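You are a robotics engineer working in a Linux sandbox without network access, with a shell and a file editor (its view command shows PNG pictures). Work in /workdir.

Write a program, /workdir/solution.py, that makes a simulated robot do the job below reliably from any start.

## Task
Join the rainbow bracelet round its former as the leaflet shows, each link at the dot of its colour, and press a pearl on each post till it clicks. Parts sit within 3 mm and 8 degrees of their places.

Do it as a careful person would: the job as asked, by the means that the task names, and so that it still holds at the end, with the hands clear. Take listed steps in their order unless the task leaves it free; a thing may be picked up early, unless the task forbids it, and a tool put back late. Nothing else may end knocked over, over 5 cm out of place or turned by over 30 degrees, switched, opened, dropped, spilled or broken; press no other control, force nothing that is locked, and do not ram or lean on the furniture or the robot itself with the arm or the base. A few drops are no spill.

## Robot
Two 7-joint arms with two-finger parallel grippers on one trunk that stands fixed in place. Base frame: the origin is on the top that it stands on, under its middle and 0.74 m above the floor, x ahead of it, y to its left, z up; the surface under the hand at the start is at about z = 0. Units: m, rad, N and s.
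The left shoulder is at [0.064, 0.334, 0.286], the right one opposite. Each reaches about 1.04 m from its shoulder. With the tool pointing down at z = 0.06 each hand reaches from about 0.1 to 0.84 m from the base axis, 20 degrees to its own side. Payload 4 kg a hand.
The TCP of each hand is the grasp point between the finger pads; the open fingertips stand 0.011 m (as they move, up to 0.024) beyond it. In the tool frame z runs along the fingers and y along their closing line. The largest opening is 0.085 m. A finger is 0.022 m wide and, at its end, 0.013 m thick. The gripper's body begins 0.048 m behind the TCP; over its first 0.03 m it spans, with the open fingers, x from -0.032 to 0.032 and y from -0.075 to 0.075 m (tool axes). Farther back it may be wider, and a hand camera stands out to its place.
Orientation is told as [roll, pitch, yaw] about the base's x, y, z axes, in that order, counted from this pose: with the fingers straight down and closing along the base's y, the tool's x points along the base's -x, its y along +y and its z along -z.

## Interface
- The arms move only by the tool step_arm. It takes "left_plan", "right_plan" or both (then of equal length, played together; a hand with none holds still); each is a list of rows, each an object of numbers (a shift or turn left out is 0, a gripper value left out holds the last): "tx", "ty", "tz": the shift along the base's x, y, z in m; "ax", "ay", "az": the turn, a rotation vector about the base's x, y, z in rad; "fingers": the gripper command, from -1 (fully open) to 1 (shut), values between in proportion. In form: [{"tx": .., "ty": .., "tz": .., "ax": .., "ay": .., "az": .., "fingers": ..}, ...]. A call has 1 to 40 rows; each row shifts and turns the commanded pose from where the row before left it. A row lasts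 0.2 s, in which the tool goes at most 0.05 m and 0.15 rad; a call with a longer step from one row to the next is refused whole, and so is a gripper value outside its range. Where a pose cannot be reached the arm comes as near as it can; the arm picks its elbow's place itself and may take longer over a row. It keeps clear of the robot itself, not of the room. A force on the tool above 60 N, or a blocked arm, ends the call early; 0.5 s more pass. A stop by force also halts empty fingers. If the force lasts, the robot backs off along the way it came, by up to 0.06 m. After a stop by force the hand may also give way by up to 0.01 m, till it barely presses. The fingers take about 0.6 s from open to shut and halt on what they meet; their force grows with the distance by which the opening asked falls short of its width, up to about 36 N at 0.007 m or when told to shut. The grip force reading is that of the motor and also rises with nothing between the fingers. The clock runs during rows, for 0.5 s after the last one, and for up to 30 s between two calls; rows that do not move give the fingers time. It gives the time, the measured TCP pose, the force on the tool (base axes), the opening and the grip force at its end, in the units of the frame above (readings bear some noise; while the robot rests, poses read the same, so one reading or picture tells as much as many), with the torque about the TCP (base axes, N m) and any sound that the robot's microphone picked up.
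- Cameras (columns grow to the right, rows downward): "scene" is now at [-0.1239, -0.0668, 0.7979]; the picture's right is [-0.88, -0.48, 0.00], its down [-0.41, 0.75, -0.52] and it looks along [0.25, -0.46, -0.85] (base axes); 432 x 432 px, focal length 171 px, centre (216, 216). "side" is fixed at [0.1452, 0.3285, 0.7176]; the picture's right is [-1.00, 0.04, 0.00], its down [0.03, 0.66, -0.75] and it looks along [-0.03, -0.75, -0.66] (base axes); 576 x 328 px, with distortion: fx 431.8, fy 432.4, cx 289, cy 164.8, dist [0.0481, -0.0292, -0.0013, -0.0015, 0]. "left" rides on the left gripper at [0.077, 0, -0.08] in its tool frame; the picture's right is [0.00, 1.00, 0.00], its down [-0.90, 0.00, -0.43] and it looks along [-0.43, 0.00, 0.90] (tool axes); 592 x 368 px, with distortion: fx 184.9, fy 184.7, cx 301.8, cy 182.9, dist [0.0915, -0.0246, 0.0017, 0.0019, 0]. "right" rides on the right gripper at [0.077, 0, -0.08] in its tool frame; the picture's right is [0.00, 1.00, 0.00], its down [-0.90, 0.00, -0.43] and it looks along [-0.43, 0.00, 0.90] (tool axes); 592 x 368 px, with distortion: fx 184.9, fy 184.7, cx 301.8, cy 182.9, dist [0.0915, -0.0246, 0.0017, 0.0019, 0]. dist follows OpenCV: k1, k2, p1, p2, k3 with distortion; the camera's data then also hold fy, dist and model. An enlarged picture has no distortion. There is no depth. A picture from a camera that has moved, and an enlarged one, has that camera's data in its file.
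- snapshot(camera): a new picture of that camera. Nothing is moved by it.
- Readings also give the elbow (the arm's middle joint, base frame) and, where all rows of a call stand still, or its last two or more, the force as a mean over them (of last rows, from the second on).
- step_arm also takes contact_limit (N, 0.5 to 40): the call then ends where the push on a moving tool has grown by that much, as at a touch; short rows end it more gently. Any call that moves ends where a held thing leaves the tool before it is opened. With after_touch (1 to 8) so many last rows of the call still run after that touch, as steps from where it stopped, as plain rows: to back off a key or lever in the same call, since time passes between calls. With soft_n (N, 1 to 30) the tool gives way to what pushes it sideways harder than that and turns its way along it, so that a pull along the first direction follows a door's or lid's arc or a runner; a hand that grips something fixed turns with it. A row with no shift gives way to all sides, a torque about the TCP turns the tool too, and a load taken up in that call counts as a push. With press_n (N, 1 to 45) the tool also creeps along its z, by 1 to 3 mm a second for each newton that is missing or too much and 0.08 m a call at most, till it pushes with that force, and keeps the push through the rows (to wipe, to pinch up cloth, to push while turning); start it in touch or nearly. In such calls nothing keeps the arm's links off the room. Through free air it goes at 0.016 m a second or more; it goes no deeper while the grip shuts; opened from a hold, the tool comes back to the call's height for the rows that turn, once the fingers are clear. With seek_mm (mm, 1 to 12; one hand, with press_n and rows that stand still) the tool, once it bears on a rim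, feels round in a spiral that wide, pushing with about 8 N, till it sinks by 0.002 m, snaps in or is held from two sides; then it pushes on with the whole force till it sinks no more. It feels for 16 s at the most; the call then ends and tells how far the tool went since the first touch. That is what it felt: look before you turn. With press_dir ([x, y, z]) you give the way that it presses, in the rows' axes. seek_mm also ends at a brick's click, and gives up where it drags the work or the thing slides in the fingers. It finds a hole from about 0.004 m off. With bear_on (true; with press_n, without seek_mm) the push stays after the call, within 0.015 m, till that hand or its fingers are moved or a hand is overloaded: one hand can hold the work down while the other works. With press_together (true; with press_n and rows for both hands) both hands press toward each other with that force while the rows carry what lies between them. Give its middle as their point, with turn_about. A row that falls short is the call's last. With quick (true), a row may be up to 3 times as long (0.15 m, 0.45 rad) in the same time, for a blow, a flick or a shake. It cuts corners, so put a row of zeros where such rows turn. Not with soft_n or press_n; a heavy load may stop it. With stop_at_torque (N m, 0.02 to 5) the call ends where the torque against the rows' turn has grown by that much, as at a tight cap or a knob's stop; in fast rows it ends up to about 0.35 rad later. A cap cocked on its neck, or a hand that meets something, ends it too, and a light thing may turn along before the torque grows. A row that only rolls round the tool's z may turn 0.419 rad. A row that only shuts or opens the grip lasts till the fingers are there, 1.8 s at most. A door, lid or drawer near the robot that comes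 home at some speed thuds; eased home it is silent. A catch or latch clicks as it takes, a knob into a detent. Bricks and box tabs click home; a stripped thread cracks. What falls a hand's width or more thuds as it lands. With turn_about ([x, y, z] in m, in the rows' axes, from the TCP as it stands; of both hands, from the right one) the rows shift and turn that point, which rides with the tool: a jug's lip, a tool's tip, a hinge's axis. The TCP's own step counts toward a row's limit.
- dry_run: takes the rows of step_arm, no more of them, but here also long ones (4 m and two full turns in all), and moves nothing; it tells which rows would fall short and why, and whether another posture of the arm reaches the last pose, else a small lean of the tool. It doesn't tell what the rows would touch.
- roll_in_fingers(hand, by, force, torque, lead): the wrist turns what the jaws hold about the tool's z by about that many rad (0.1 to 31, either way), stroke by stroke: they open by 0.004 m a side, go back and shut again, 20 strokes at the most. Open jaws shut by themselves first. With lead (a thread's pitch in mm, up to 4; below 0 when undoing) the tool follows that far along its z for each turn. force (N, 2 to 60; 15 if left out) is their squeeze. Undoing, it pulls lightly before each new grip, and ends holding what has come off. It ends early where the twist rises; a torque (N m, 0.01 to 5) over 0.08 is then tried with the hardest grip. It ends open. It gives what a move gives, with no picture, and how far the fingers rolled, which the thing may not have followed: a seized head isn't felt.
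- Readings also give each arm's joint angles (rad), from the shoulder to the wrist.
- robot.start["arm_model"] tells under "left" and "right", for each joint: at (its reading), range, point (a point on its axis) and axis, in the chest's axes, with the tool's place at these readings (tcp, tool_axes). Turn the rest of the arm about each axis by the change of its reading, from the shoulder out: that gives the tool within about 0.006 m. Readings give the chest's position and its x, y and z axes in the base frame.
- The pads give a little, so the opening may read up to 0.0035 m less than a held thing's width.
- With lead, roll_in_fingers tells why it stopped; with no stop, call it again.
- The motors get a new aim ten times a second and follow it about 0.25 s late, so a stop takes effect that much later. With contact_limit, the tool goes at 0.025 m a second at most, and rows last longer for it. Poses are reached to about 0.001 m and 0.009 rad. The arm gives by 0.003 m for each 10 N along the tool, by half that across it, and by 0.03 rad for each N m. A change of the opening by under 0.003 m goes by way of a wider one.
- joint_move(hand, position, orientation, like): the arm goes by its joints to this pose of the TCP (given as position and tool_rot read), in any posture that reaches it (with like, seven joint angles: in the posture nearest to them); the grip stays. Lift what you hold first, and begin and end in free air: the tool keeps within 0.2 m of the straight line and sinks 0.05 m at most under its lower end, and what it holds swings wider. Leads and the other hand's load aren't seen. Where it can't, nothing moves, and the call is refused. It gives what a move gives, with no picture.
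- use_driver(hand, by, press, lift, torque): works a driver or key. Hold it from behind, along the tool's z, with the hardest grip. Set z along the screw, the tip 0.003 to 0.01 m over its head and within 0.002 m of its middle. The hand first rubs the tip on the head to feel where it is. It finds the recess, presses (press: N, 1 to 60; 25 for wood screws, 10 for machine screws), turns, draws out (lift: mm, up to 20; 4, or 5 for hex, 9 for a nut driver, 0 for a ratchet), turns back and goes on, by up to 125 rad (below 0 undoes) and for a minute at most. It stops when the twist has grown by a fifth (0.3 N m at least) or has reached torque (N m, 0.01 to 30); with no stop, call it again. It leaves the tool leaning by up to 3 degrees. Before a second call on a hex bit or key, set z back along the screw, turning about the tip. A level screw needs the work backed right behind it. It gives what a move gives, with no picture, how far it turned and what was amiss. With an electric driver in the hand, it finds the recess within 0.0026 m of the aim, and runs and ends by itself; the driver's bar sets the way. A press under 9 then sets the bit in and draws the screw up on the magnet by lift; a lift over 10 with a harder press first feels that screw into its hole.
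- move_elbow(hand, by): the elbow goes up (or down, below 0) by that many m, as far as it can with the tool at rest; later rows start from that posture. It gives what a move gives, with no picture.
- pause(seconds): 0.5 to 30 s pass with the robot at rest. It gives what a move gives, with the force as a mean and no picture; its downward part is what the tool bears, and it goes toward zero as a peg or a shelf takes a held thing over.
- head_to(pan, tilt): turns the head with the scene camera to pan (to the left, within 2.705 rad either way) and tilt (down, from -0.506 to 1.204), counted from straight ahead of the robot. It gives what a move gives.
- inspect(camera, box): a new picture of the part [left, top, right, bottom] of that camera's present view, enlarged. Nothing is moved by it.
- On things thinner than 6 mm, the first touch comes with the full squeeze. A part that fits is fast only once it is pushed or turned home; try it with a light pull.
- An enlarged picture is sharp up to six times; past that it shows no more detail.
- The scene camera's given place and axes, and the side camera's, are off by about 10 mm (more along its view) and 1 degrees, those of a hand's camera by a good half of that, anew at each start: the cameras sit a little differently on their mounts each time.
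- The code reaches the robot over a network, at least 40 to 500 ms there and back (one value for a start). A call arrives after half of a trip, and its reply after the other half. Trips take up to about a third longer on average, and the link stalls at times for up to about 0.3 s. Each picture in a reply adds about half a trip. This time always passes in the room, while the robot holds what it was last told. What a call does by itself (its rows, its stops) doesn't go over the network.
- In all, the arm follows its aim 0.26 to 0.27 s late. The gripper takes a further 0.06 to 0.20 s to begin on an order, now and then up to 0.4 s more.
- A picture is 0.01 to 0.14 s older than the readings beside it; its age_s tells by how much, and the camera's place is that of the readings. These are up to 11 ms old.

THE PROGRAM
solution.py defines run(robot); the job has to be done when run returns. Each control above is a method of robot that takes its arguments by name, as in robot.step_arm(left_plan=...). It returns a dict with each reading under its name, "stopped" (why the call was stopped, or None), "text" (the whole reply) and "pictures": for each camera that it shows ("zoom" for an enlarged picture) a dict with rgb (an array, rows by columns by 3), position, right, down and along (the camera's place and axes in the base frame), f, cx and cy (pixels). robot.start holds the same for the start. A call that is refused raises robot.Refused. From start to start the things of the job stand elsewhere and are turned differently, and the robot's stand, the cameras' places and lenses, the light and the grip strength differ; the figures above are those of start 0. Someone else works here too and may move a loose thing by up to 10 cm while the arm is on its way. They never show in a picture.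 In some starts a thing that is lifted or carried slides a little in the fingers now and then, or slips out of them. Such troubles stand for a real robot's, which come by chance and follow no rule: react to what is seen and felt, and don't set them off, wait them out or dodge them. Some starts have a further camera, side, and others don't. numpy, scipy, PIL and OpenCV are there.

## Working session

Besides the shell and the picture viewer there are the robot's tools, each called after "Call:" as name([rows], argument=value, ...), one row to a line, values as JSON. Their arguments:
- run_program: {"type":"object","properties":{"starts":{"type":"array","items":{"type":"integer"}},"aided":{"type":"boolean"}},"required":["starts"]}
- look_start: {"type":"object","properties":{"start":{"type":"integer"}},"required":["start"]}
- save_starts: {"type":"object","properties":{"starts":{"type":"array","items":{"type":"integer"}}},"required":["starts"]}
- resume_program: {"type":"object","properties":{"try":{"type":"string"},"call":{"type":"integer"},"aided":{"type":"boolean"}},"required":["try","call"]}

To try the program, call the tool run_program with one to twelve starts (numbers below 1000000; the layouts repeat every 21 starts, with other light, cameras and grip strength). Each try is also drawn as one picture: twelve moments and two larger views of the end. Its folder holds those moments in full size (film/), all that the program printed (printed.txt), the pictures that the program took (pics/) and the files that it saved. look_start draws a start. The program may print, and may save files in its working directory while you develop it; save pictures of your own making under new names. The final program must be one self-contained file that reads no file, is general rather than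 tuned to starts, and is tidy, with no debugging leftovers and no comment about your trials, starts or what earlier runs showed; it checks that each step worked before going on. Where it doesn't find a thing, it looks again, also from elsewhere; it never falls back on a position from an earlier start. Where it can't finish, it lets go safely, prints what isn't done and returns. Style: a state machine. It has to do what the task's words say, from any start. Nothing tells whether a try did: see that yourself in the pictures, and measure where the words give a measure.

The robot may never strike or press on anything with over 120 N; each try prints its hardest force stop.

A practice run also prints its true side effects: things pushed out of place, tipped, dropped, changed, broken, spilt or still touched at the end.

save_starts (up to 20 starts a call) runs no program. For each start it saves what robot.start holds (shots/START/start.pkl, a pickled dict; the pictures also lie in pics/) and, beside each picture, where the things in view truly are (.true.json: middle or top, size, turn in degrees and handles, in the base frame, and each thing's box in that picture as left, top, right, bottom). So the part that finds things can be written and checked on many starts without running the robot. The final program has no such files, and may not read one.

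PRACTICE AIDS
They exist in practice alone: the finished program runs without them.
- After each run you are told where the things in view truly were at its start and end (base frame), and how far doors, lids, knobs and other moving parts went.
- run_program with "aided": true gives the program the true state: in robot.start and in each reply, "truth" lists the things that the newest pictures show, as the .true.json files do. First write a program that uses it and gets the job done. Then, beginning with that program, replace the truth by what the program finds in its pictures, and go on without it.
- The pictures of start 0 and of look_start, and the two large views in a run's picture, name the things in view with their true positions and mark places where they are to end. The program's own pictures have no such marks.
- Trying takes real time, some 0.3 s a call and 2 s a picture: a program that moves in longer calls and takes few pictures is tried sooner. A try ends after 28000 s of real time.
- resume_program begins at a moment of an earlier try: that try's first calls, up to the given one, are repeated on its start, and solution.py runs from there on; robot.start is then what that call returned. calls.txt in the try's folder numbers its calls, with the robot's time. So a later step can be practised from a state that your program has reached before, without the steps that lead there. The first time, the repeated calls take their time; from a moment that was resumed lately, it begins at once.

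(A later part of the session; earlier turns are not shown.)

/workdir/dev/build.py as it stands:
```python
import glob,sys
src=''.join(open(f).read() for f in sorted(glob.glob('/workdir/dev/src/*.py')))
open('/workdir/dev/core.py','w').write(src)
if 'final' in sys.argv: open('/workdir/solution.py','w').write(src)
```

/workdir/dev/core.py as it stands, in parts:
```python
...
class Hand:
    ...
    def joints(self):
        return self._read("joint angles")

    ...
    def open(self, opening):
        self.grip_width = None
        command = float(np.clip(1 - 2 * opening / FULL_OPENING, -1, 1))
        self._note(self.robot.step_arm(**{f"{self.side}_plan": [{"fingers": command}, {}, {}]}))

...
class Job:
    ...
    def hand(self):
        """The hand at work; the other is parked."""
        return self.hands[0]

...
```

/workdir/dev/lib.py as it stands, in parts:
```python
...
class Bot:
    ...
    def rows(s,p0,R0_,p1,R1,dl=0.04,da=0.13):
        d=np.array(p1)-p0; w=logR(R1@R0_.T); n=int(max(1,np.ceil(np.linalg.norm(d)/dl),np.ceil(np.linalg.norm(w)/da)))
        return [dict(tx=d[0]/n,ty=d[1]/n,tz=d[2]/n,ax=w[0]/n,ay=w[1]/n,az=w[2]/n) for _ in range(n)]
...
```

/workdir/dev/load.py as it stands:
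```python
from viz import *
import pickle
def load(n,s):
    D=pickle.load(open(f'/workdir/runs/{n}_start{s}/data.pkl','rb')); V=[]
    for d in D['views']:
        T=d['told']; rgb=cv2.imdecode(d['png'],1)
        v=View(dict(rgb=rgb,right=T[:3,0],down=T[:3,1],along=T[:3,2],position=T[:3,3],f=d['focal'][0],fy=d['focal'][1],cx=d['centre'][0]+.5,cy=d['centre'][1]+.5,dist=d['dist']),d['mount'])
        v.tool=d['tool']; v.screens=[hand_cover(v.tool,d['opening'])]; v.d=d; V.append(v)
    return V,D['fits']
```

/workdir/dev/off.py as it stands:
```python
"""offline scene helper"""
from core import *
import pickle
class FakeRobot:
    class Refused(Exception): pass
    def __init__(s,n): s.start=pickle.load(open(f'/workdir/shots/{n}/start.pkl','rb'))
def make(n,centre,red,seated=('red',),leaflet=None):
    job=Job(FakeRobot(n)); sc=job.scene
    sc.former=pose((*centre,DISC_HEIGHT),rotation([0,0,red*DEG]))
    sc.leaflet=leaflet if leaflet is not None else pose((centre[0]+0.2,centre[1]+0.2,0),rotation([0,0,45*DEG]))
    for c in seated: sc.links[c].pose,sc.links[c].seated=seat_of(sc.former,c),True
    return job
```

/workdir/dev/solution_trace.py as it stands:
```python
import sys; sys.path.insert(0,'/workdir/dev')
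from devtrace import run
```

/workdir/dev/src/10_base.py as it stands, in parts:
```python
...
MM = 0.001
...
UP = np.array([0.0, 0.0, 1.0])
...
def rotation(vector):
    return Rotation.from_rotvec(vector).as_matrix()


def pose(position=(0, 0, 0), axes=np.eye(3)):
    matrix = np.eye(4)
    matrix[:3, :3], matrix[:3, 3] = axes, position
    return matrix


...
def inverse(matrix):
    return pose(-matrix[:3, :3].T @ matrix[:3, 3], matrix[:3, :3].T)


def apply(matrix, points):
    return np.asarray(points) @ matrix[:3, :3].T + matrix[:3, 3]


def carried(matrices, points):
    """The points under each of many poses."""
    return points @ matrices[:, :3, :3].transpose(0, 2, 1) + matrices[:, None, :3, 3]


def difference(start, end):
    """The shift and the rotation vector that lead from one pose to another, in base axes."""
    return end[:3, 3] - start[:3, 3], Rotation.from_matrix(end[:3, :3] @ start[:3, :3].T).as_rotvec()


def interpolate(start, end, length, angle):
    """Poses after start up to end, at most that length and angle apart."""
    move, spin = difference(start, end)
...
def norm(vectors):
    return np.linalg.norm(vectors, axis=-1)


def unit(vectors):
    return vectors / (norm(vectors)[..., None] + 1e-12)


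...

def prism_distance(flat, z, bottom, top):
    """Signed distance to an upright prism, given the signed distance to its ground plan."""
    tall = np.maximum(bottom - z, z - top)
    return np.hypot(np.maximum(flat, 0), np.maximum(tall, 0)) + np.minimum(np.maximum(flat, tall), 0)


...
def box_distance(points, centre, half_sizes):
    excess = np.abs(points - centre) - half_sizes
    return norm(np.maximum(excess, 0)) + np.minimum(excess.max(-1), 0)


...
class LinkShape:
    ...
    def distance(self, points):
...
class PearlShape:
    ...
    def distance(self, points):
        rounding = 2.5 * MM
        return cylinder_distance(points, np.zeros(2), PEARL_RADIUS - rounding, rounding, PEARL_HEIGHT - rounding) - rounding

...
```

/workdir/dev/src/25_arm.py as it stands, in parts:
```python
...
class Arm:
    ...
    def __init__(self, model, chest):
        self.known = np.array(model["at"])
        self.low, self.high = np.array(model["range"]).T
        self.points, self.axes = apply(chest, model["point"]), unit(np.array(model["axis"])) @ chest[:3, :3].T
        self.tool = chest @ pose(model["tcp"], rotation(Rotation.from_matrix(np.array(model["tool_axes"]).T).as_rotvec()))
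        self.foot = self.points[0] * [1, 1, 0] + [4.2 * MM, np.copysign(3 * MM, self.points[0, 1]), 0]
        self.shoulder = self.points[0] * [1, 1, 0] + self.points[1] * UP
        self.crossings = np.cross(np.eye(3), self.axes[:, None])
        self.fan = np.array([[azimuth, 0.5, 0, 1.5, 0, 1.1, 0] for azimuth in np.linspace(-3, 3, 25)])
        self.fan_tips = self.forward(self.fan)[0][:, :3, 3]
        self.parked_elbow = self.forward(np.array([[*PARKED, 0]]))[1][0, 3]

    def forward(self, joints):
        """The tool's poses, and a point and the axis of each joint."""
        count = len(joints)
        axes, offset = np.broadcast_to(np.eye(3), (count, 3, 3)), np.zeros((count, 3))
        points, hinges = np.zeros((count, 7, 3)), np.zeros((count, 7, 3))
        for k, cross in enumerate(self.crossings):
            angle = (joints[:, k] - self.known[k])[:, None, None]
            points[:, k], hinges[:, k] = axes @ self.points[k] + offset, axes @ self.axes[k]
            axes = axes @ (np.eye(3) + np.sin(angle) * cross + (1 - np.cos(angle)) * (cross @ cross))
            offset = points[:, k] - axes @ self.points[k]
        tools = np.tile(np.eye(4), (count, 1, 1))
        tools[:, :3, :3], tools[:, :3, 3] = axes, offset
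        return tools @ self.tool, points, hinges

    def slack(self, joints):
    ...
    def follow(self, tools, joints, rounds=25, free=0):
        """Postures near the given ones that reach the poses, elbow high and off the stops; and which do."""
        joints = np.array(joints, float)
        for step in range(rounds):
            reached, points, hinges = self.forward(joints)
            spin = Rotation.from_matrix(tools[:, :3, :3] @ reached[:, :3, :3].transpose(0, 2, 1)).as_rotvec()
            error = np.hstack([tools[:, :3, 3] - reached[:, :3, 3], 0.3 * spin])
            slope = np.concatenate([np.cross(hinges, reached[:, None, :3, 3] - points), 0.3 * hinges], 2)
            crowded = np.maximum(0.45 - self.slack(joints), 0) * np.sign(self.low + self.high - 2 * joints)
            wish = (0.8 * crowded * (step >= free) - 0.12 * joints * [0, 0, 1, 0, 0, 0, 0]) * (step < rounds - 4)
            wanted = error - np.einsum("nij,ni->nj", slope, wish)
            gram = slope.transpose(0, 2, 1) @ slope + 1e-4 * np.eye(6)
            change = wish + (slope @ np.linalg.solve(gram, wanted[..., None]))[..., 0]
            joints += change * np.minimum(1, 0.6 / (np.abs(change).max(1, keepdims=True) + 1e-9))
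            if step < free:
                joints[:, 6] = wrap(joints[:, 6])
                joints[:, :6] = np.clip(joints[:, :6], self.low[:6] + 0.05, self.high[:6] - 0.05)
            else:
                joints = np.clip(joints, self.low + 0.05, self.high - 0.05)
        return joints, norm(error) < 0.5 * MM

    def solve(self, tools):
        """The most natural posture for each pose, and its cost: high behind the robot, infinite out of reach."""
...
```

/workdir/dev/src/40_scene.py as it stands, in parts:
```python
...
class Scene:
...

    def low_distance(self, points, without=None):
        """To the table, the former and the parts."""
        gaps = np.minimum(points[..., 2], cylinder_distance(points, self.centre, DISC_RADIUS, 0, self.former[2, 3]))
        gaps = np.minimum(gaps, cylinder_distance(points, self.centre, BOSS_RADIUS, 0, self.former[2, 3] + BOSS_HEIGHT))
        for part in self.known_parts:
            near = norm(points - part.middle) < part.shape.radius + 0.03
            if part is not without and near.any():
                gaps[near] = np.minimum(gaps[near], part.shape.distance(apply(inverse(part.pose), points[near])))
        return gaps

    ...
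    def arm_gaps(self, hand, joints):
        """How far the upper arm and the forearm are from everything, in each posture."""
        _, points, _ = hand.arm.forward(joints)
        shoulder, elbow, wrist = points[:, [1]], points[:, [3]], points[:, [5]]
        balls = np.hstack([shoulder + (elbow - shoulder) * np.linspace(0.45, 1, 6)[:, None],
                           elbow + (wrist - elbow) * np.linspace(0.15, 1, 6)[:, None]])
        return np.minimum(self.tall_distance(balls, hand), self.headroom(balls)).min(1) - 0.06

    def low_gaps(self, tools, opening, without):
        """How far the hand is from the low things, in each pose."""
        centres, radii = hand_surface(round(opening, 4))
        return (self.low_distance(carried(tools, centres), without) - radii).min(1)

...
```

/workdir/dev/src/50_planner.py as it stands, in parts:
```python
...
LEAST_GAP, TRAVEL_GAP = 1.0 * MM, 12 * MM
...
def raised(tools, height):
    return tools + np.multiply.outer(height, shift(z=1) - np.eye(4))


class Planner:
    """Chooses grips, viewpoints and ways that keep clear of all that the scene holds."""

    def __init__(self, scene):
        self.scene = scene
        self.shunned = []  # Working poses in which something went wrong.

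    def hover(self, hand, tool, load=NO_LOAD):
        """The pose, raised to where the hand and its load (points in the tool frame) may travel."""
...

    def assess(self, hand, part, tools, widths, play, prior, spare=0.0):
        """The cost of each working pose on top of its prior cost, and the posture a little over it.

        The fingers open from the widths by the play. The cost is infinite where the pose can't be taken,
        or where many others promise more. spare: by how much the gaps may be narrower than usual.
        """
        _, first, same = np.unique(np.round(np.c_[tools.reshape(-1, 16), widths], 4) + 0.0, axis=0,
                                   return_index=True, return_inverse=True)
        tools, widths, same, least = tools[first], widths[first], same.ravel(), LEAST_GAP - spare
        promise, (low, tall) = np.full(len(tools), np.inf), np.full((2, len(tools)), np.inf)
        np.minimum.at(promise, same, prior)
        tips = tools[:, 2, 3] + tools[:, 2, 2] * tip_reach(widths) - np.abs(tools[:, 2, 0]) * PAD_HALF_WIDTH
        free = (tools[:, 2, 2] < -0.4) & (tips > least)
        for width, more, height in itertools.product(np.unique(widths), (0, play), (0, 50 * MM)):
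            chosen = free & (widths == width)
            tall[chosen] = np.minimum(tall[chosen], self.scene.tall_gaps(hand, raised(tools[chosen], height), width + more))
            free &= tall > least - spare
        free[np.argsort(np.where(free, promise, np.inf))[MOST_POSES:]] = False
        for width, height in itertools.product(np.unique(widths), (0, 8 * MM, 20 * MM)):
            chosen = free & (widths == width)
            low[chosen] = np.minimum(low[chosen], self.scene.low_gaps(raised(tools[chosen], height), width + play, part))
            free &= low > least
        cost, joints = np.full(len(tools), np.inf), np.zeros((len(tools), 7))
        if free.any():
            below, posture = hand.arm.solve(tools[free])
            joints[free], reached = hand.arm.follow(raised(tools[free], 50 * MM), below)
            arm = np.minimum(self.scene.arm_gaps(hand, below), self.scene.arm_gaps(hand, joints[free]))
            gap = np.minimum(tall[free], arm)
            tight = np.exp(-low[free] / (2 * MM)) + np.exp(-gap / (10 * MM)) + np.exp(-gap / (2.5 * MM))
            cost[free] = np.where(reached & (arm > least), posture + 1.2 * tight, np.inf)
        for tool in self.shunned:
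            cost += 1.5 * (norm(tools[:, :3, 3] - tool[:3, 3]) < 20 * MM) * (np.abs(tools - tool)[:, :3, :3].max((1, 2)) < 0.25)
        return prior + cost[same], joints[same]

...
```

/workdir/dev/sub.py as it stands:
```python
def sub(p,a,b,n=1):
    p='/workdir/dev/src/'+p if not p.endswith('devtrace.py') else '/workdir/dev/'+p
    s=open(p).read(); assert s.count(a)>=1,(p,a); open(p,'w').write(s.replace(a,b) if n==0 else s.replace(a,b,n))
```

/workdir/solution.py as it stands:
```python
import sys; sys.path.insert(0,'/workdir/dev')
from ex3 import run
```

```bash
cd /workdir && cp dev/solution_trace.py solution.py && git init -q dev/src 2>/dev/null; cd dev/src && git add -A && git -c user.name=a -c user.email=a@b commit -qm "state at run 026" ; cd /workdir/dev && python3 build.py && time python3 -m cProfile -s tottime t16.py | head -70
```

```text
blue link right stage w 41 lean 30 30 drop 0.0 cost 7.99 tall [np.float64(109.7), np.float64(109.7), np.float64(132.3), np.float64(132.3)] low 14.1 a,b [8.  4.6] 18.5s
blue link right seat w 41 lean 40 45 drop 0.0 cost 6.61 tall [np.float64(2.6), np.float64(4.0), np.float64(1.6), np.float64(3.2)] low 1.5 a,b [5.8 0.1] 16.6s
yellow link right stage w 41 lean 50 50 drop 0.0 cost 3.02 tall [np.float64(215.3), np.float64(216.4), np.float64(220.8), np.float64(221.3)] low 10.5 a,b [5.2 6.2] 15.0s
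yellow link right seat w 41 lean 50 50 drop 0.0 cost 2.06 tall [np.float64(17.2), np.float64(14.9), np.float64(16.8), np.float64(14.6)] low 5.2 a,b [5.2 6.2] 5.5s
orange link right seat w 48 lean 50 50 drop 0.0115 cost 2.4 tall [np.float64(51.0), np.float64(52.7), np.float64(51.0), np.float64(52.7)] low 2.3 a,b [4.2 5.1] 1.9s
green link right stage w 48 lean 40 40 drop 0.0 cost 4.86 tall [np.float64(102.2), np.float64(102.2), np.float64(124.9), np.float64(124.9)] low 11.7 a,b [5.1 4.2] 7.8s
green link right seat w 14 lean 40 40 drop 0.0 cost 3.64 tall [np.float64(5.0), np.float64(4.6), np.float64(3.6), np.float64(3.2)] low 2.7 a,b [9.8 5.7] 2.6s
purple link right seat w 14 lean 50 50 drop 0.0 cost 2.07 tall [np.float64(15.8), np.float64(16.5), np.float64(14.8), np.float64(15.6)] low 2.7 a,b [8.  9.5] 1.5s
pearl 5 left seat w 13 lean 10 23 drop 0.004 cost 7.23 tall [np.float64(1.3), np.float64(1.3), np.float64(1.2), np.float64(1.3)] low 2.5 a,b [2.9 1.9] 58.5s
  press lean 22 [1.33228122]
pearl 6 left seat w 13 lean -60 -60 drop 0.0 cost 2.93 tall [np.float64(2.1), np.float64(3.2), np.float64(2.1), np.float64(3.2)] low 3.6 a,b [3.4 2.5] 31.6s
pearl 4 left seat w 13 lean -40 -40 drop 0.0 cost 1.09 tall [np.float64(13.7), np.float64(11.4), np.float64(13.7), np.float64(11.4)] low 4.2 a,b [3.3 2.7] 8.6s
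pearl 1 left seat w 13 lean -30 -30 drop 0.0 cost 0.92 tall [np.float64(13.3), np.float64(13.3), np.float64(13.3), np.float64(13.3)] low 2.8 a,b [4.2 2.4] 9.3s
pearl 2 left seat w 13 lean -30 -30 drop 0.0 cost 0.68 tall [np.float64(38.2), np.float64(38.2), np.float64(37.2), np.float64(37.2)] low 2.6 a,b [4.2 2.4] 9.5s
pearl 3 left seat w 13 lean -30 -30 drop 0.0 cost 0.48 tall [np.float64(35.9), np.float64(34.4), np.float64(32.3), np.float64(32.3)] low 5.3 a,b [4.2 2.4] 9.8s
         4148090 function calls (4131835 primitive calls) in 198.638 seconds

   Ordered by: internal time

   ncalls  tottime  percall  cumtime  percall filename:lineno(function)
     5672   39.792    0.007   40.090    0.007 _linalg.py:1689(svd)
     5836   39.202    0.007   41.093    0.007 core.py:656(forward)
      162   26.529    0.164  126.372    0.780 core.py:674(follow)
    62550   25.201    0.000   25.201    0.000 {method 'reduce' of 'numpy.ufunc' objects}
      389   10.667    0.027   37.000    0.095 core.py:1007(low_distance)
     5670    7.142    0.001    7.467    0.001 _linalg.py:382(solve)
     5863    5.678    0.001    5.678    0.001 core.py:114(prism_distance)
    22355    4.306    0.000   24.651    0.001 _linalg.py:2623(norm)
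     3876    4.176    0.001    6.146    0.002 core.py:129(capsule_distance)
     3931    3.438    0.001   11.722    0.003 core.py:120(cylinder_distance)
     5672    3.050    0.001    3.169    0.001 _linalg.py:2380(det)
     3676    2.479    0.001    7.671    0.002 core.py:124(box_distance)
    48719    2.349    0.000    5.013    0.000 core.py:1075(holds)
      212    1.785    0.008    1.785    0.008 {method 'argsort' of 'numpy.ndarray' objects}
      946    1.672    0.002    1.674    0.002 core.py:71(carried)
   203142    1.519    0.000    2.115    0.000 _twodim_base_impl.py:176(eye)
     6188    1.323    0.000    2.651    0.000 numeric.py:1556(cross)
     5672    1.198    0.000    1.751    0.000 numeric.py:2373(isclose)
     8107    1.197    0.000    1.204    0.000 core.py:67(apply)
      778    1.109    0.001    2.508    0.003 core.py:202(distance)
      919    0.855    0.001   18.858    0.021 core.py:982(robot_distance)
     5670    0.844    0.000    0.844    0.000 {built-in method numpy._core._multiarray_umath.c_einsum}
    62390    0.801    0.000    1.546    0.000 core.py:63(inverse)
   222125    0.760    0.000    0.760    0.000 {built-in method numpy.zeros}
     5751    0.725    0.000    0.725    0.000 core.py:670(slack)
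   138260    0.604    0.000    1.653    0.000 core.py:49(pose)
     9621    0.535    0.000    0.535    0.000 _methods.py:98(_clip)
    41136    0.506    0.000    0.506    0.000 {method 'astype' of 'numpy.ndarray' objects}
     5832    0.372    0.000    0.453    0.000 shape_base.py:295(hstack)
      296    0.346    0.001    2.238    0.008 _arraysetops_impl.py:348(_unique1d)
    37584    0.334    0.000    0.483    0.000 numeric.py:1420(normalize_axis_tuple)
    10547    0.311    0.000    0.311    0.000 core.py:45(rotation)
       10    0.268    0.027   12.683    1.268 core.py:1200(stopovers)
    18792    0.252    0.000    0.853    0.000 numeric.py:1482(moveaxis)
     6002    0.239    0.000    0.319    0.000 _stride_tricks_impl.py:340(_broadcast_to)
       91    0.220    0.002  190.129    2.089 core.py:1141(assess)
     5917    0.207    0.000    0.447    0.000 _shape_base_impl.py:1211(tile)
    22688    0.171    0.000    0.724    0.000 fromnumeric.py:89(_wrapreduction_any_all)
   444270    0.163    0.000    0.163    0.000 {built-in method _operator.index}
    22355    0.153    0.000   24.816    0.001 core.py:89(norm)
       34    0.149    0.004  106.816    3.142 core.py:1175(grasps)
    40491    0.143    0.000    0.143    0.000 {built-in method numpy.array}
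    96745    0.138    0.000    0.138    0.000 {built-in method builtins.abs}
     5989    0.136    0.000    0.136    0.000 {method 'repeat' of 'numpy.ndarray' objects}
90274/90211    0.131    0.000    0.134    0.000 {built-in method __new__ of type object at 0x7f91895d9c40}
      919    0.125    0.000    2.592    0.003 core.py:996(leaflet_distance)
    17014    0.124    0.000    0.234    0.000 _linalg.py:207(_commonType)
      488    0.113    0.000    0.113    0.000 {built-in method marshal.loads}
    88/85    0.110    0.001    0.120    0.001 {built-in method _imp.create_dynamic}
     6708    0.107    0.000    0.151    0.000 _shape_base_impl.py:628(column_stack)bash: git: command not found

real	3m19.093s
user	3m22.815s
sys	0m0.987s
```

```bash
cd /workdir && mkdir -p dev/hist && cp -r dev/src dev/hist/src_026 && ls runs/026_start33 && cat shots/33/pics/*scene*.true.json | head -c 1800; echo; grep -n "PRESS_ON" -A7 runs/026_start33/log.txt | cut -c1-200 | head -70
```

```text
calls.txt
data.pkl
film
film.png
log.txt
pics
printed.txt
solution.py
{"time_s": 0.0, "things": [{"name": "bracelet link", "centre": [0.222, -0.489, 0.011], "size": [0.017, 0.048, 0.021], "yaw": 50.0, "tilt": 0, "foot_top_z": [0.0, 0.021]}, {"name": "bracelet link", "centre": [0.116, -0.152, 0.015], "size": [0.017, 0.048, 0.029], "yaw": 72.0, "tilt": 0, "foot_top_z": [0.0, 0.029], "box": [184, 230, 192, 241]}, {"name": "bracelet link", "centre": [0.11, -0.214, 0.011], "size": [0.017, 0.048, 0.021], "yaw": -135.0, "tilt": 0, "foot_top_z": [0.0, 0.021], "box": [196, 219, 201, 231]}, {"name": "bracelet link", "centre": [0.101, -0.43, 0.015], "size": [0.017, 0.048, 0.029], "yaw": 83.0, "tilt": 0, "foot_top_z": [0.0, 0.029]}, {"name": "bracelet link", "centre": [0.327, -0.564, 0.011], "size": [0.017, 0.048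, 0.021], "yaw": 64.0, "tilt": 0, "foot_top_z": [0.0, 0.021], "box": [213, 142, 219, 151]}, {"name": "pearl cap", "centre": [0.246, -0.218, 0.011], "size": [0.013, 0.013, 0.011], "yaw": -58.0, "tilt": 0, "foot_top_z": [0.005, 0.016]}, {"name": "pearl cap", "centre": [0.272, -0.26, 0.011], "size": [0.013, 0.013, 0.011], "yaw": -58.0, "tilt": 0, "foot_top_z": [0.005, 0.016]}, {"name": "pearl cap", "centre": [0.299, -0.303, 0.011], "size": [0.013, 0.013, 0.011], "yaw": -58.0, "tilt": 0, "foot_top_z": [0.005, 0.016]}, {"name": "pearl cap", "centre": [0.325, -0.345, 0.011], "size": [0.013, 0.013, 0.011], "yaw": -58.0, "tilt": 0, "foot_top_z": [0.005, 0.016]}, {"name": "pearl cap", "centre": [0.352, -0.387, 0.011], "size": [0.013, 0.013, 0.011], "yaw": -58.0, "tilt": 0, "foot_top_z": [0.005, 0.016]}, {"name": "pearl cap", "centre": [0.379, -0.43, 0.011], "size": [0.013, 0.013, 0.011], "yaw": -58.0, "tilt": 0, "foot_top_z": [0.005, 0.016]}, {"name": "rainbow bracelet leaflet", "centre": [0.392, -0.081, 0.133], "size": [0.42, 0.193, 0.265], "yaw": -4
234: 799.1 c349 PRESS_ON l pearl 5
235- 808.0 c352   feel 4.0 reached False off [ 0.7 -0.2  5. ] [-0.1  0.1 -0. ] F [ 0.1 -0.5  1. ] open 0.0
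236- 810.5 c353   feel 14.0 reached False off [ 1.  -1.4 11.7] [-0.6  0.4 -0.2] F [0.2 0.2 1.2] open 0.0
237- 814.0 c354   feel 25.0 reached False off [ 5.2 -1.3 15. ] [-0.6  0.6  0. ] F [1.5 1.1 1.2] open 0.0
238- 814.0 c354   !! Hindered the pearl did not click
239- 814.0 c354 RECOVER l pearl 5
240- 817.7 c356 INSPECT_CLOSELY l pearl 5
241- 834.5 c364   ring re 0.5/0.3 bl 0.4/0.3 ye 0.3/0.6 or 0.6/0.7 gr 0.5/0.2 pu 0.5/0.7 pe 0.5/1.5 [101, 102] 0.66 0.64 0.76 0.84 0.64 0.73 0.97 1.7s
--
243: 834.5 c364 PRESS_ON l pearl 5
244- 851.3 c368   feel 4.0 reached False off [ 0.2 -0.5  4. ] [-0.   0.1 -0.1] F [0.1 0.4 1.1] open 0.1
245- 853.7 c369   feel 14.0 reached False off [ 1.9 -1.8 12.6] [-0.6  0.4 -0.1] F [-0.6  0.6  2.6] open 0.1
246- 853.7 c370     < step_arm stopped: stopped in row 12 (left hand): the force on the tool passed its limit at 60 N (the readings are from after the stop); the commanded pose is now the measured one
247- 856.6 c370   feel 25.0 reached False off [ 3.9 -0.8 14.9] [-0.5  0.7  0.2] F [1.2 1.5 1.7] open 0.1
248- 856.6 c370   !! Hindered the pearl did not click
249- 856.6 c370 RECOVER l pearl 5
250- 860.1 c372 INSPECT_CLOSELY l pearl 5
--
253: 877.1 c380 PRESS_ON l pearl 5
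254- 893.9 c384   feel 4.0 reached False off [ 0.5 -0.8  4.6] [-0.  -0.2 -0. ] F [-1.5  1.1  0.8] open 0.2
255- 893.9 c385     < step_arm stopped:  heard: snap
256- 896.2 c385   feel 14.0 reached False off [ 0.9 -1.7 12.6] [-0.5  0.4 -0. ] F [0.7 0.4 2.1] open 0.2
257- 898.1 c386 CHOOSE l pearl 5
258- 898.1 c386 SEARCH l pearl 6
259- 910.8 c392   identify pearl (246.1 -218.2 5.2 | 0.0 -0.0 -0.0) True v106 [0.98]
260- 910.8 c393   identify pearl (325.7 -345.7 5.2 | -0.0 -0.0 0.0) True v107 [0.98]
```

```bash
cd /workdir && python3 - <<'E'
import json,glob,pickle,sys
sys.path.insert(0,'dev')
d=json.load(open(glob.glob('shots/33/pics/*scene*.true.json')[0]))
for t in d['things'][11:]: print(t)
print([k for k in d if k!='things'])
D=pickle.load(open('runs/026_start33/data.pkl','rb'))
seen=set()
for v in D['views']:
    for t in v['truth'] or []:
        if 'former' in t['name'] or 'jig' in t['name']:
            k=(t['name'],tuple(t['centre']),t['yaw'])
            if k not in seen: seen.add(k); print(v['time'],t)
E
for s in 41 54 33; do echo == $s; grep -n "PRESS_ON" -A6 runs/026_start$s/log.txt | grep -E "feel|snap|Hind"| cut -c1-200 | head -20; done; cat runs/026_start33/printed.txt | tail -20
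```

```text
{'name': 'rainbow bracelet leaflet', 'centre': [0.392, -0.081, 0.133], 'size': [0.42, 0.193, 0.265], 'yaw': -40.0, 'tilt': 0, 'foot_top_z': [0.0, 0.265], 'box': [69, 123, 154, 259]}
{'name': 'felt pearl pad', 'centre': [0.312, -0.324, 0.003], 'size': [0.31, 0.05, 0.005], 'yaw': -58.0, 'tilt': 0, 'foot_top_z': [0.0, 0.005], 'box': [169, 154, 195, 213]}
{'name': 'sealed paste pot', 'centre': [0.813, -0.389, 0.042], 'size': [0.075, 0.075, 0.083], 'yaw': -45.0, 'tilt': 0, 'foot_top_z': [0.0, 0.083], 'box': [110, 101, 130, 124]}
{'name': 'masking tape roll', 'centre': [0.757, -0.304, 0.012], 'size': [0.068, 0.065, 0.024], 'yaw': -45.0, 'tilt': 0, 'foot_top_z': [0.0, 0.024], 'box': [109, 126, 125, 140]}
{'name': 'starter link', 'centre': [0.179, -0.316, 0.027], 'size': [0.017, 0.048, 0.029], 'yaw': 45.0, 'tilt': 0, 'foot_top_z': [0.012, 0.041], 'box': [201, 192, 205, 204]}
['time_s']
== 41
145- 571.8 c219   feel 4.0 reached False off [ 0.4 -0.3  5.9] [-0.2 -0.1 -0.2] F [0.7 0.5 1.3] open 0.0
146- 574.0 c220   feel 14.0 reached False off [ 1.1 -1.4 11.3] [-0.6  0.5  0.1] F [ 1.5  2.1 14.2] open 0.0
147- 577.3 c221   feel 25.0 reached False off [ 2.1 -3.2 24.6] [-0.9  1.2 -0.3] F [0.3 1.3 3.6] open 0.0
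148- 577.3 c221   !! Hindered the pearl did not click
154- 613.7 c235   feel 4.0 reached False off [ 0.3 -0.3  4.3] [-0.   0.1  0.3] F [-0.3  0.7  1. ] open 0.0
155- 613.7 c236     < step_arm stopped:  heard: snap
156- 616.0 c236   feel 14.0 reached False off [ 0.9 -1.5 12.9] [-0.4  0.4 -0.2] F [0.  1.1 2.6] open 0.0
== 54
137- 526.4 c208   feel 4.0 reached False off [ 0.7 -0.4  5. ] [ 0.1 -0.1 -0. ] F [-0.4 -0.3  0.7] open 0.0
138- 528.8 c209   feel 14.0 reached False off [ 1.1 -1.1 11.9] [-0.4  0.4 -0.1] F [0.8 0.3 1.9] open 0.0
139- 531.8 c210   feel 25.0 reached False off [ 3.1 -2.4 18.1] [-0.3  0.4 -0.1] F [-0.2  0.2  0.3] open 0.0
140- 531.8 c210   !! Hindered the pearl did not click
146- 552.1 c220   !! Hindered the fingertips can't get at the pearl
152- 572.5 c230   !! Hindered the fingertips can't get at the pearl
158- 592.9 c240   !! Hindered the fingertips can't get at the pearl
164- 613.3 c250   !! Hindered the fingertips can't get at the pearl
170- 634.0 c260   !! Hindered the fingertips can't get at the pearl
176- 653.9 c270   !! Hindered the fingertips can't get at the pearl
182- 674.0 c280   !! Hindered the fingertips can't get at the pearl
188- 694.7 c290   !! Hindered the fingertips can't get at the pearl
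194- 714.7 c300   !! Hindered the fingertips can't get at the pearl
== 33
235- 808.0 c352   feel 4.0 reached False off [ 0.7 -0.2  5. ] [-0.1  0.1 -0. ] F [ 0.1 -0.5  1. ] open 0.0
236- 810.5 c353   feel 14.0 reached False off [ 1.  -1.4 11.7] [-0.6  0.4 -0.2] F [0.2 0.2 1.2] open 0.0
237- 814.0 c354   feel 25.0 reached False off [ 5.2 -1.3 15. ] [-0.6  0.6  0. ] F [1.5 1.1 1.2] open 0.0
238- 814.0 c354   !! Hindered the pearl did not click
244- 851.3 c368   feel 4.0 reached False off [ 0.2 -0.5  4. ] [-0.   0.1 -0.1] F [0.1 0.4 1.1] open 0.1
245- 853.7 c369   feel 14.0 reached False off [ 1.9 -1.8 12.6] [-0.6  0.4 -0.1] F [-0.6  0.6  2.6] open 0.1
247- 856.6 c370   feel 25.0 reached False off [ 3.9 -0.8 14.9] [-0.5  0.7  0.2] F [1.2 1.5 1.7] open 0.1
248- 856.6 c370   !! Hindered the pearl did not click
254- 893.9 c384   feel 4.0 reached False off [ 0.5 -0.8  4.6] [-0.  -0.2 -0. ] F [-1.5  1.1  0.8] open 0.2
255- 893.9 c385     < step_arm stopped:  heard: snap
256- 896.2 c385   feel 14.0 reached False off [ 0.9 -1.7 12.6] [-0.5  0.4 -0. ] F [0.7 0.4 2.1] open 0.2
carry: the part has slipped from its grip
press_on: the pearl did not click
press_on: the pearl did not click
Not done: pearl 3
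```

```bash
cd /workdir/dev && cat sub.py build.py && python3 - <<'E'
from sub import sub
sub('10_base.py','''    return np.linalg.norm(vectors, axis=-1)
''','''    return np.sqrt(np.einsum("...i,...i", vectors, vectors))
''')
sub('10_base.py','''def difference(start, end):
    """The shift and the rotation vector that lead from one pose to another, in base axes."""
    return end[:3, 3] - start[:3, 3], Rotation.from_matrix(end[:3, :3] @ start[:3, :3].T).as_rotvec()
''','''def difference(start, end):
    """The shift and the rotation vector that lead from one pose to another, in base axes; also for many pairs."""
    axes = end[..., :3, :3] @ np.swapaxes(start[..., :3, :3], -1, -2)
    skew = axes[..., [2, 0, 1], [1, 2, 0]] - axes[..., [1, 2, 0], [2, 0, 1]]
    angle = np.arctan2(norm(skew), np.einsum("...ii", axes) - 1)
    return end[..., :3, 3] - start[..., :3, 3], unit(skew) * angle[..., None]
''')
sub('10_base.py','''    excess = np.abs(points - centre) - half_sizes
    return norm(np.maximum(excess, 0)) + np.minimum(excess.max(-1), 0)
''','''    x, y, z = np.moveaxis(np.abs(points - centre) - half_sizes, -1, 0)
    return outside(outside(x, y), z)
''')
sub('10_base.py','''def prism_distance(flat, z, bottom, top):
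    """Signed distance to an upright prism, given the signed distance to its ground plan."""
    tall = np.maximum(bottom - z, z - top)
    return np.hypot(np.maximum(flat, 0), np.maximum(tall, 0)) + np.minimum(np.maximum(flat, tall), 0)
''','''def outside(a, b):
    """Signed distance to what two shapes have in common, whose faces meet at right angles."""
    return np.sqrt(np.maximum(a, 0) ** 2 + np.maximum(b, 0) ** 2) + np.minimum(np.maximum(a, b), 0)


def prism_distance(flat, z, bottom, top):
    """Signed distance to an upright prism, given the signed distance to its ground plan."""
    return outside(flat, np.maximum(bottom - z, z - top))
''')
sub('25_arm.py','''        self.points, self.axes = apply(chest, model["point"]), unit(np.array(model["axis"])) @ chest[:3, :3].T
        self.tool = chest @ pose(model["tcp"], rotation(Rotation.from_matrix(np.array(model["tool_axes"]).T).as_rotvec()))
        self.foot = self.points[0] * [1, 1, 0] + [4.2 * MM, np.copysign(3 * MM, self.points[0, 1]), 0]
        self.shoulder = self.points[0] * [1, 1, 0] + self.points[1] * UP
        self.crossings = np.cross(np.eye(3), self.axes[:, None])
''','''        frames = [chest @ pose(point, Rotation.align_vectors([axis], [UP])[0].as_matrix())
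                  for point, axis in zip(model["point"], model["axis"])]
        frames.append(chest @ pose(model["tcp"], Rotation.from_matrix(np.array(model["tool_axes"]).T).as_matrix()))
        self.first, self.links = frames[0], [inverse(a) @ b for a, b in zip(frames, frames[1:])]
        x, y = frames[0][:2, 3]
        self.foot, self.shoulder = np.array([x + 4.2 * MM, y + np.copysign(3 * MM, y), 0]), np.array([x, y, frames[1][2, 3]])
''')
sub('25_arm.py','''        count = len(joints)
        axes, offset = np.broadcast_to(np.eye(3), (count, 3, 3)), np.zeros((count, 3))
        points, hinges = np.zeros((count, 7, 3)), np.zeros((count, 7, 3))
        for k, cross in enumerate(self.crossings):
            angle = (joints[:, k] - self.known[k])[:, None, None]
            points[:, k], hinges[:, k] = axes @ self.points[k] + offset, axes @ self.axes[k]
            axes = axes @ (np.eye(3) + np.sin(angle) * cross + (1 - np.cos(angle)) * (cross @ cross))
            offset = points[:, k] - axes @ self.points[k]
        tools = np.tile(np.eye(4), (count, 1, 1))
        tools[:, :3, :3], tools[:, :3, 3] = axes, offset
        return tools @ self.tool, points, hinges
''','''        columns, points, hinges = np.repeat(self.first.T[..., None], len(joints), 2), [], []
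        for angles, link in zip((joints - self.known).T, self.links):
            x, y, z, origin = columns
            points.append(origin[:3])
            hinges.append(z[:3])
            cos, sin = np.cos(angles), np.sin(angles)
            columns = np.tensordot(link.T, [cos * x + sin * y, cos * y - sin * x, z, origin], 1)
        return columns.T, np.moveaxis(points, 2, 0), np.moveaxis(hinges, 2, 0)
''')
sub('25_arm.py','''            spin = Rotation.from_matrix(tools[:, :3, :3] @ reached[:, :3, :3].transpose(0, 2, 1)).as_rotvec()
            error = np.hstack([tools[:, :3, 3] - reached[:, :3, 3], 0.3 * spin])
''','''            error = np.hstack(difference(reached, tools)) * [1, 1, 1, 0.3, 0.3, 0.3]
''')
sub('50_planner.py','''            below, posture = hand.arm.solve(tools[free])
            joints[free], reached = hand.arm.follow(raised(tools[free], 50 * MM), below)
            arm = np.minimum(self.scene.arm_gaps(hand, below), self.scene.arm_gaps(hand, joints[free]))
            gap = np.minimum(tall[free], arm)
            tight = np.exp(-low[free] / (2 * MM)) + np.exp(-gap / (10 * MM)) + np.exp(-gap / (2.5 * MM))
            cost[free] = np.where(reached & (arm > least), posture + 1.2 * tight, np.inf)
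''','''            joints[free], posture, arm = self.postures(hand, tools[free])
            gap = np.minimum(tall[free], arm)
            tight = np.exp(-low[free] / (2 * MM)) + np.exp(-gap / (10 * MM)) + np.exp(-gap / (2.5 * MM))
            cost[free] = np.where(arm > least, posture + 1.2 * tight, np.inf)
''')
sub('50_planner.py','''    def assess(self, hand, part, tools, widths, play, prior, spare=0.0):''','''    def postures(self, hand, tools):
        """For each pose the posture a little over it, its cost, and the arm's gap; poses that are much alike share them."""
        first, same = distinct(tools[:, :3].reshape(-1, 12) / np.tile([0.1, 0.1, 0.1, 0.02], 3))
        below, cost = hand.arm.solve(tools[first])
        above, reached = hand.arm.follow(raised(tools[first], 50 * MM), below)
        gaps = np.minimum(self.scene.arm_gaps(hand, below), self.scene.arm_gaps(hand, above))
        return above[same], np.where(reached, cost, np.inf)[same], gaps[same]

    def assess(self, hand, part, tools, widths, play, prior, spare=0.0):''')
sub('50_planner.py','''        _, first, same = np.unique(np.round(np.c_[tools.reshape(-1, 16), widths], 4) + 0.0, axis=0,
                                   return_index=True, return_inverse=True)
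        tools, widths, same, least = tools[first], widths[first], same.ravel(), LEAST_GAP - spare
''','''        first, same = distinct(np.c_[tools[:, :3].reshape(-1, 12), widths] / (0.1 * MM))
        tools, widths, least = tools[first], widths[first], LEAST_GAP - spare
''')
sub('50_planner.py','''class Planner:''','''def distinct(rows):
    """The first of each group of rows that are equal when rounded, and each row's group."""
    return np.unique((np.round(rows) * np.sqrt(np.pi + np.arange(rows.shape[1]))).sum(1), return_index=True, return_inverse=True)[1:]


class Planner:''')
sub('40_scene.py','''        for part in self.known_parts:
            near = norm(points - part.middle) < part.shape.radius + 0.03
            if part is not without and near.any():
                gaps[near] = np.minimum(gaps[near], part.shape.distance(apply(inverse(part.pose), points[near])))
''','''        for part in self.known_parts:
            near = norm(points - part.middle) < part.shape.radius + np.minimum(gaps, reach)
            if part is not without and near.any():
                gaps[near] = np.minimum(gaps[near], part.shape.distance(apply(inverse(part.pose), points[near])))
''')
sub('40_scene.py','''    def low_distance(self, points, without=None):
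        """To the table, the former and the parts."""''','''    def low_distance(self, points, reach, without=None):
        """To the table, the former and the parts that are within reach of the points."""''')
sub('40_scene.py','''self.low_distance(carried(tools, centres), without)''','''self.low_distance(carried(tools, centres), radii + 10 * MM, without)''')
E
python3 build.py && time python3 -m cProfile -s tottime t16.py | cut -c1-200 | head -36
```

```text
def sub(p,a,b,n=1):
    p='/workdir/dev/src/'+p if not p.endswith('devtrace.py') else '/workdir/dev/'+p
    s=open(p).read(); assert s.count(a)>=1,(p,a); open(p,'w').write(s.replace(a,b) if n==0 else s.replace(a,b,n))
import glob,sys
src=''.join(open(f).read() for f in sorted(glob.glob('/workdir/dev/src/*.py')))
open('/workdir/dev/core.py','w').write(src)
if 'final' in sys.argv: open('/workdir/solution.py','w').write(src)
blue link right stage w 41 lean 30 30 drop 0.0 cost 8.05 tall [np.float64(109.7), np.float64(109.7), np.float64(132.3), np.float64(132.3)] low 14.1 a,b [8.  4.6] 6.6s
blue link right seat w 41 lean 40 45 drop 0.0 cost 6.61 tall [np.float64(2.6), np.float64(4.0), np.float64(1.6), np.float64(3.2)] low 1.5 a,b [5.8 0.1] 6.1s
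yellow link right stage w 41 lean 50 50 drop 0.0 cost 2.79 tall [np.float64(215.3), np.float64(216.4), np.float64(220.8), np.float64(221.3)] low 10.5 a,b [5.2 6.2] 4.6s
yellow link right seat w 41 lean 50 50 drop 0.0 cost 1.95 tall [np.float64(17.2), np.float64(14.9), np.float64(16.8), np.float64(14.6)] low 5.2 a,b [5.2 6.2] 1.2s
orange link right seat w 48 lean 50 50 drop 0.0115 cost 2.43 tall [np.float64(51.0), np.float64(52.7), np.float64(51.0), np.float64(52.7)] low 2.3 a,b [4.2 5.1] 0.6s
green link right stage w 48 lean 40 40 drop 0.0 cost 4.86 tall [np.float64(102.2), np.float64(102.2), np.float64(124.9), np.float64(124.9)] low 11.7 a,b [5.1 4.2] 2.3s
green link right seat w 14 lean 40 40 drop 0.0 cost 3.64 tall [np.float64(5.0), np.float64(4.6), np.float64(3.6), np.float64(3.2)] low 2.7 a,b [9.8 5.7] 0.9s
purple link right seat w 14 lean 50 50 drop 0.0 cost 2.07 tall [np.float64(15.8), np.float64(16.5), np.float64(14.8), np.float64(15.6)] low 2.7 a,b [8.  9.5] 0.5s
pearl 5 left seat w 13 lean 10 23 drop 0.004 cost 7.47 tall [np.float64(1.3), np.float64(1.3), np.float64(1.2), np.float64(1.3)] low 2.5 a,b [2.9 1.9] 17.1s
  press lean 22 [1.33228122]
pearl 6 left seat w 13 lean -60 -60 drop 0.0 cost 2.93 tall [np.float64(2.1), np.float64(3.2), np.float64(2.1), np.float64(3.2)] low 3.6 a,b [3.4 2.5] 8.5s
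pearl 4 left seat w 13 lean -40 -40 drop 0.0 cost 1.09 tall [np.float64(13.7), np.float64(11.4), np.float64(13.7), np.float64(11.4)] low 4.2 a,b [3.3 2.7] 2.3s
pearl 1 left seat w 13 lean 20 20 drop 0.0 cost 0.92 tall [np.float64(25.1), np.float64(25.1), np.float64(25.1), np.float64(25.1)] low 4.9 a,b [6.1 2.2] 2.4s
pearl 2 left seat w 13 lean -30 -30 drop 0.0 cost 0.68 tall [np.float64(38.2), np.float64(38.2), np.float64(37.2), np.float64(37.2)] low 2.6 a,b [4.2 2.4] 2.6s
pearl 3 left seat w 13 lean -30 -30 drop 0.0 cost 0.48 tall [np.float64(35.9), np.float64(34.4), np.float64(32.3), np.float64(32.3)] low 5.3 a,b [4.2 2.4] 2.5s
         4827010 function calls (4810063 primitive calls) in 60.893 seconds

   Ordered by: internal time

   ncalls  tottime  percall  cumtime  percall filename:lineno(function)
      389    8.635    0.022   19.668    0.051 core.py:1011(low_distance)
    41245    8.283    0.000    8.283    0.000 {built-in method numpy._core._multiarray_umath.c_einsum}
      162    3.827    0.024   17.952    0.111 core.py:679(follow)
     3876    3.140    0.001    4.027    0.001 core.py:136(capsule_distance)
     5836    2.982    0.001    6.982    0.001 core.py:664(forward)
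    12488    2.873    0.000    2.873    0.000 core.py:117(outside)
    48719    2.325    0.000    5.027    0.000 core.py:1079(holds)
     3819    2.307    0.001    5.968    0.002 core.py:127(cylinder_distance)
     5670    2.276    0.000    2.579    0.000 _linalg.py:382(solve)
    40852    1.734    0.000    3.019    0.000 numeric.py:1002(tensordot)
      946    1.600    0.002    1.603    0.002 core.py:71(carried)
     3676    1.553    0.000    3.187    0.001 core.py:131(box_distance)
    29905    1.292    0.000    9.405    0.000 core.py:92(norm)
    14147    0.983    0.000    0.983    0.000 {method 'reduce' of 'numpy.ufunc' objects}
     5670    0.942    0.000    1.483    0.000 core.py:76(difference)
     6200    0.931    0.000    1.799    0.000 numeric.py:1556(cross)
real	1m1.407s
user	1m0.241s
sys	0m0.759s
```

```bash
cd /workdir/dev && cat t24.py && python3 - <<'E'
import json,glob
import numpy as np
for n in range(21):
    th={}
    for f in glob.glob(f'/workdir/shots/{n}/pics/*.true.json'):
        for t in json.load(open(f))['things']: th[(t['name'],tuple(t['centre']))]=t
    c={12:(0.1552,-0.340),20:(0.1552,-0.340),8:(0.4296,0.05)}.get(n,(0.1552,-0.2688))
    P=np.array([t['centre'][:2] for t in th.values() if t['name'] in('bracelet link','pearl cap')])
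    print(n,'far part %.2f'%np.linalg.norm(P-c,axis=1).max(),[(t['name'][-12:],round(float(np.hypot(*(np.array(t['centre'][:2])-c))),2),round(float(np.linalg.norm(P-t['centre'][:2],axis=1).min()),2),t['size'][2]) for t in th.values() if t['name'] not in('bracelet link','pearl cap','starter link','felt pearl pad','rainbow bracelet leaflet')])
E
```

```text
from load import *
import glob
for n,s in [('026',s) for s in (33,41,54,25,35,37)]+[('021',31)]:
    V,F=load(n,s); done=set()
    for f in F:
        if f['by']!='find_in_fingers' or f['views'][0] in done or f['kind']=='pearl': continue
        i=f['views'][0]; done.add(i); v=V[i]; ax=v.tool[:3,:3]; k=f['kind']
        a=fit_shape([v],k,f['start'],IN_FINGERS,NARROW_SEARCH,axes=ax); b=fit_shape([v],k,f['start'],(2,.5,2,6,8,6),axes=ax); b=fit_shape([v],k,b.pose,(2,.5,2,6,8,6),WIDE_SEARCH[1:],axes=ax)
        mid=apply(a.pose,shape_of(k).middle); t=min(v.d['truth'],key=lambda t:norm(np.array(t['centre'])-mid))
        y=lambda T: wrap(bearing(T[:3,0])-t['yaw']*DEG)/DEG
        print(s,i,k,f"w{v.d['opening']*1e3:.0f} tight {a.score:.2f} yaw {y(a.pose):5.1f} tilt {tilt(a.pose)/DEG:4.1f} | loose {b.score:.2f} yaw {y(b.pose):5.1f} tilt {tilt(b.pose)/DEG:4.1f} | true tilt {t['tilt']} d {norm(apply(a.pose,shape_of(k).joints)-apply(b.pose,shape_of(k).joints)).max()*1e3:.1f}")
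0 far part 0.18 []
1 far part 0.18 []
2 far part 0.30 []
3 far part 0.26 [('ng tape roll', 0.6, 0.45, 0.024)]
4 far part 0.24 []
5 far part 0.24 []
6 far part 0.20 []
7 far part 0.24 [('ng tape roll', 0.6, 0.38, 0.024), ('ed paste pot', 0.66, 0.42, 0.083)]
8 far part 0.24 []
9 far part 0.30 []
10 far part 0.24 []
11 far part 0.30 []
12 far part 0.28 []
13 far part 0.29 []
14 far part 0.26 [('ng tape roll', 0.6, 0.43, 0.024), ('ed paste pot', 0.66, 0.5, 0.083)]
15 far part 0.28 [('ng tape roll', 0.6, 0.43, 0.024), ('ed paste pot', 0.66, 0.48, 0.083)]
16 far part 0.25 [('ng tape roll', 0.6, 0.43, 0.024)]
17 far part 0.27 [('ng tape roll', 0.6, 0.41, 0.024)]
18 far part 0.26 [('ng tape roll', 0.6, 0.38, 0.024)]
19 far part 0.21 [('ng tape roll', 0.6, 0.46, 0.024), ('ed paste pot', 0.66, 0.52, 0.083)]
20 far part 0.30 [('ed paste pot', 0.66, 0.4, 0.083)]
```

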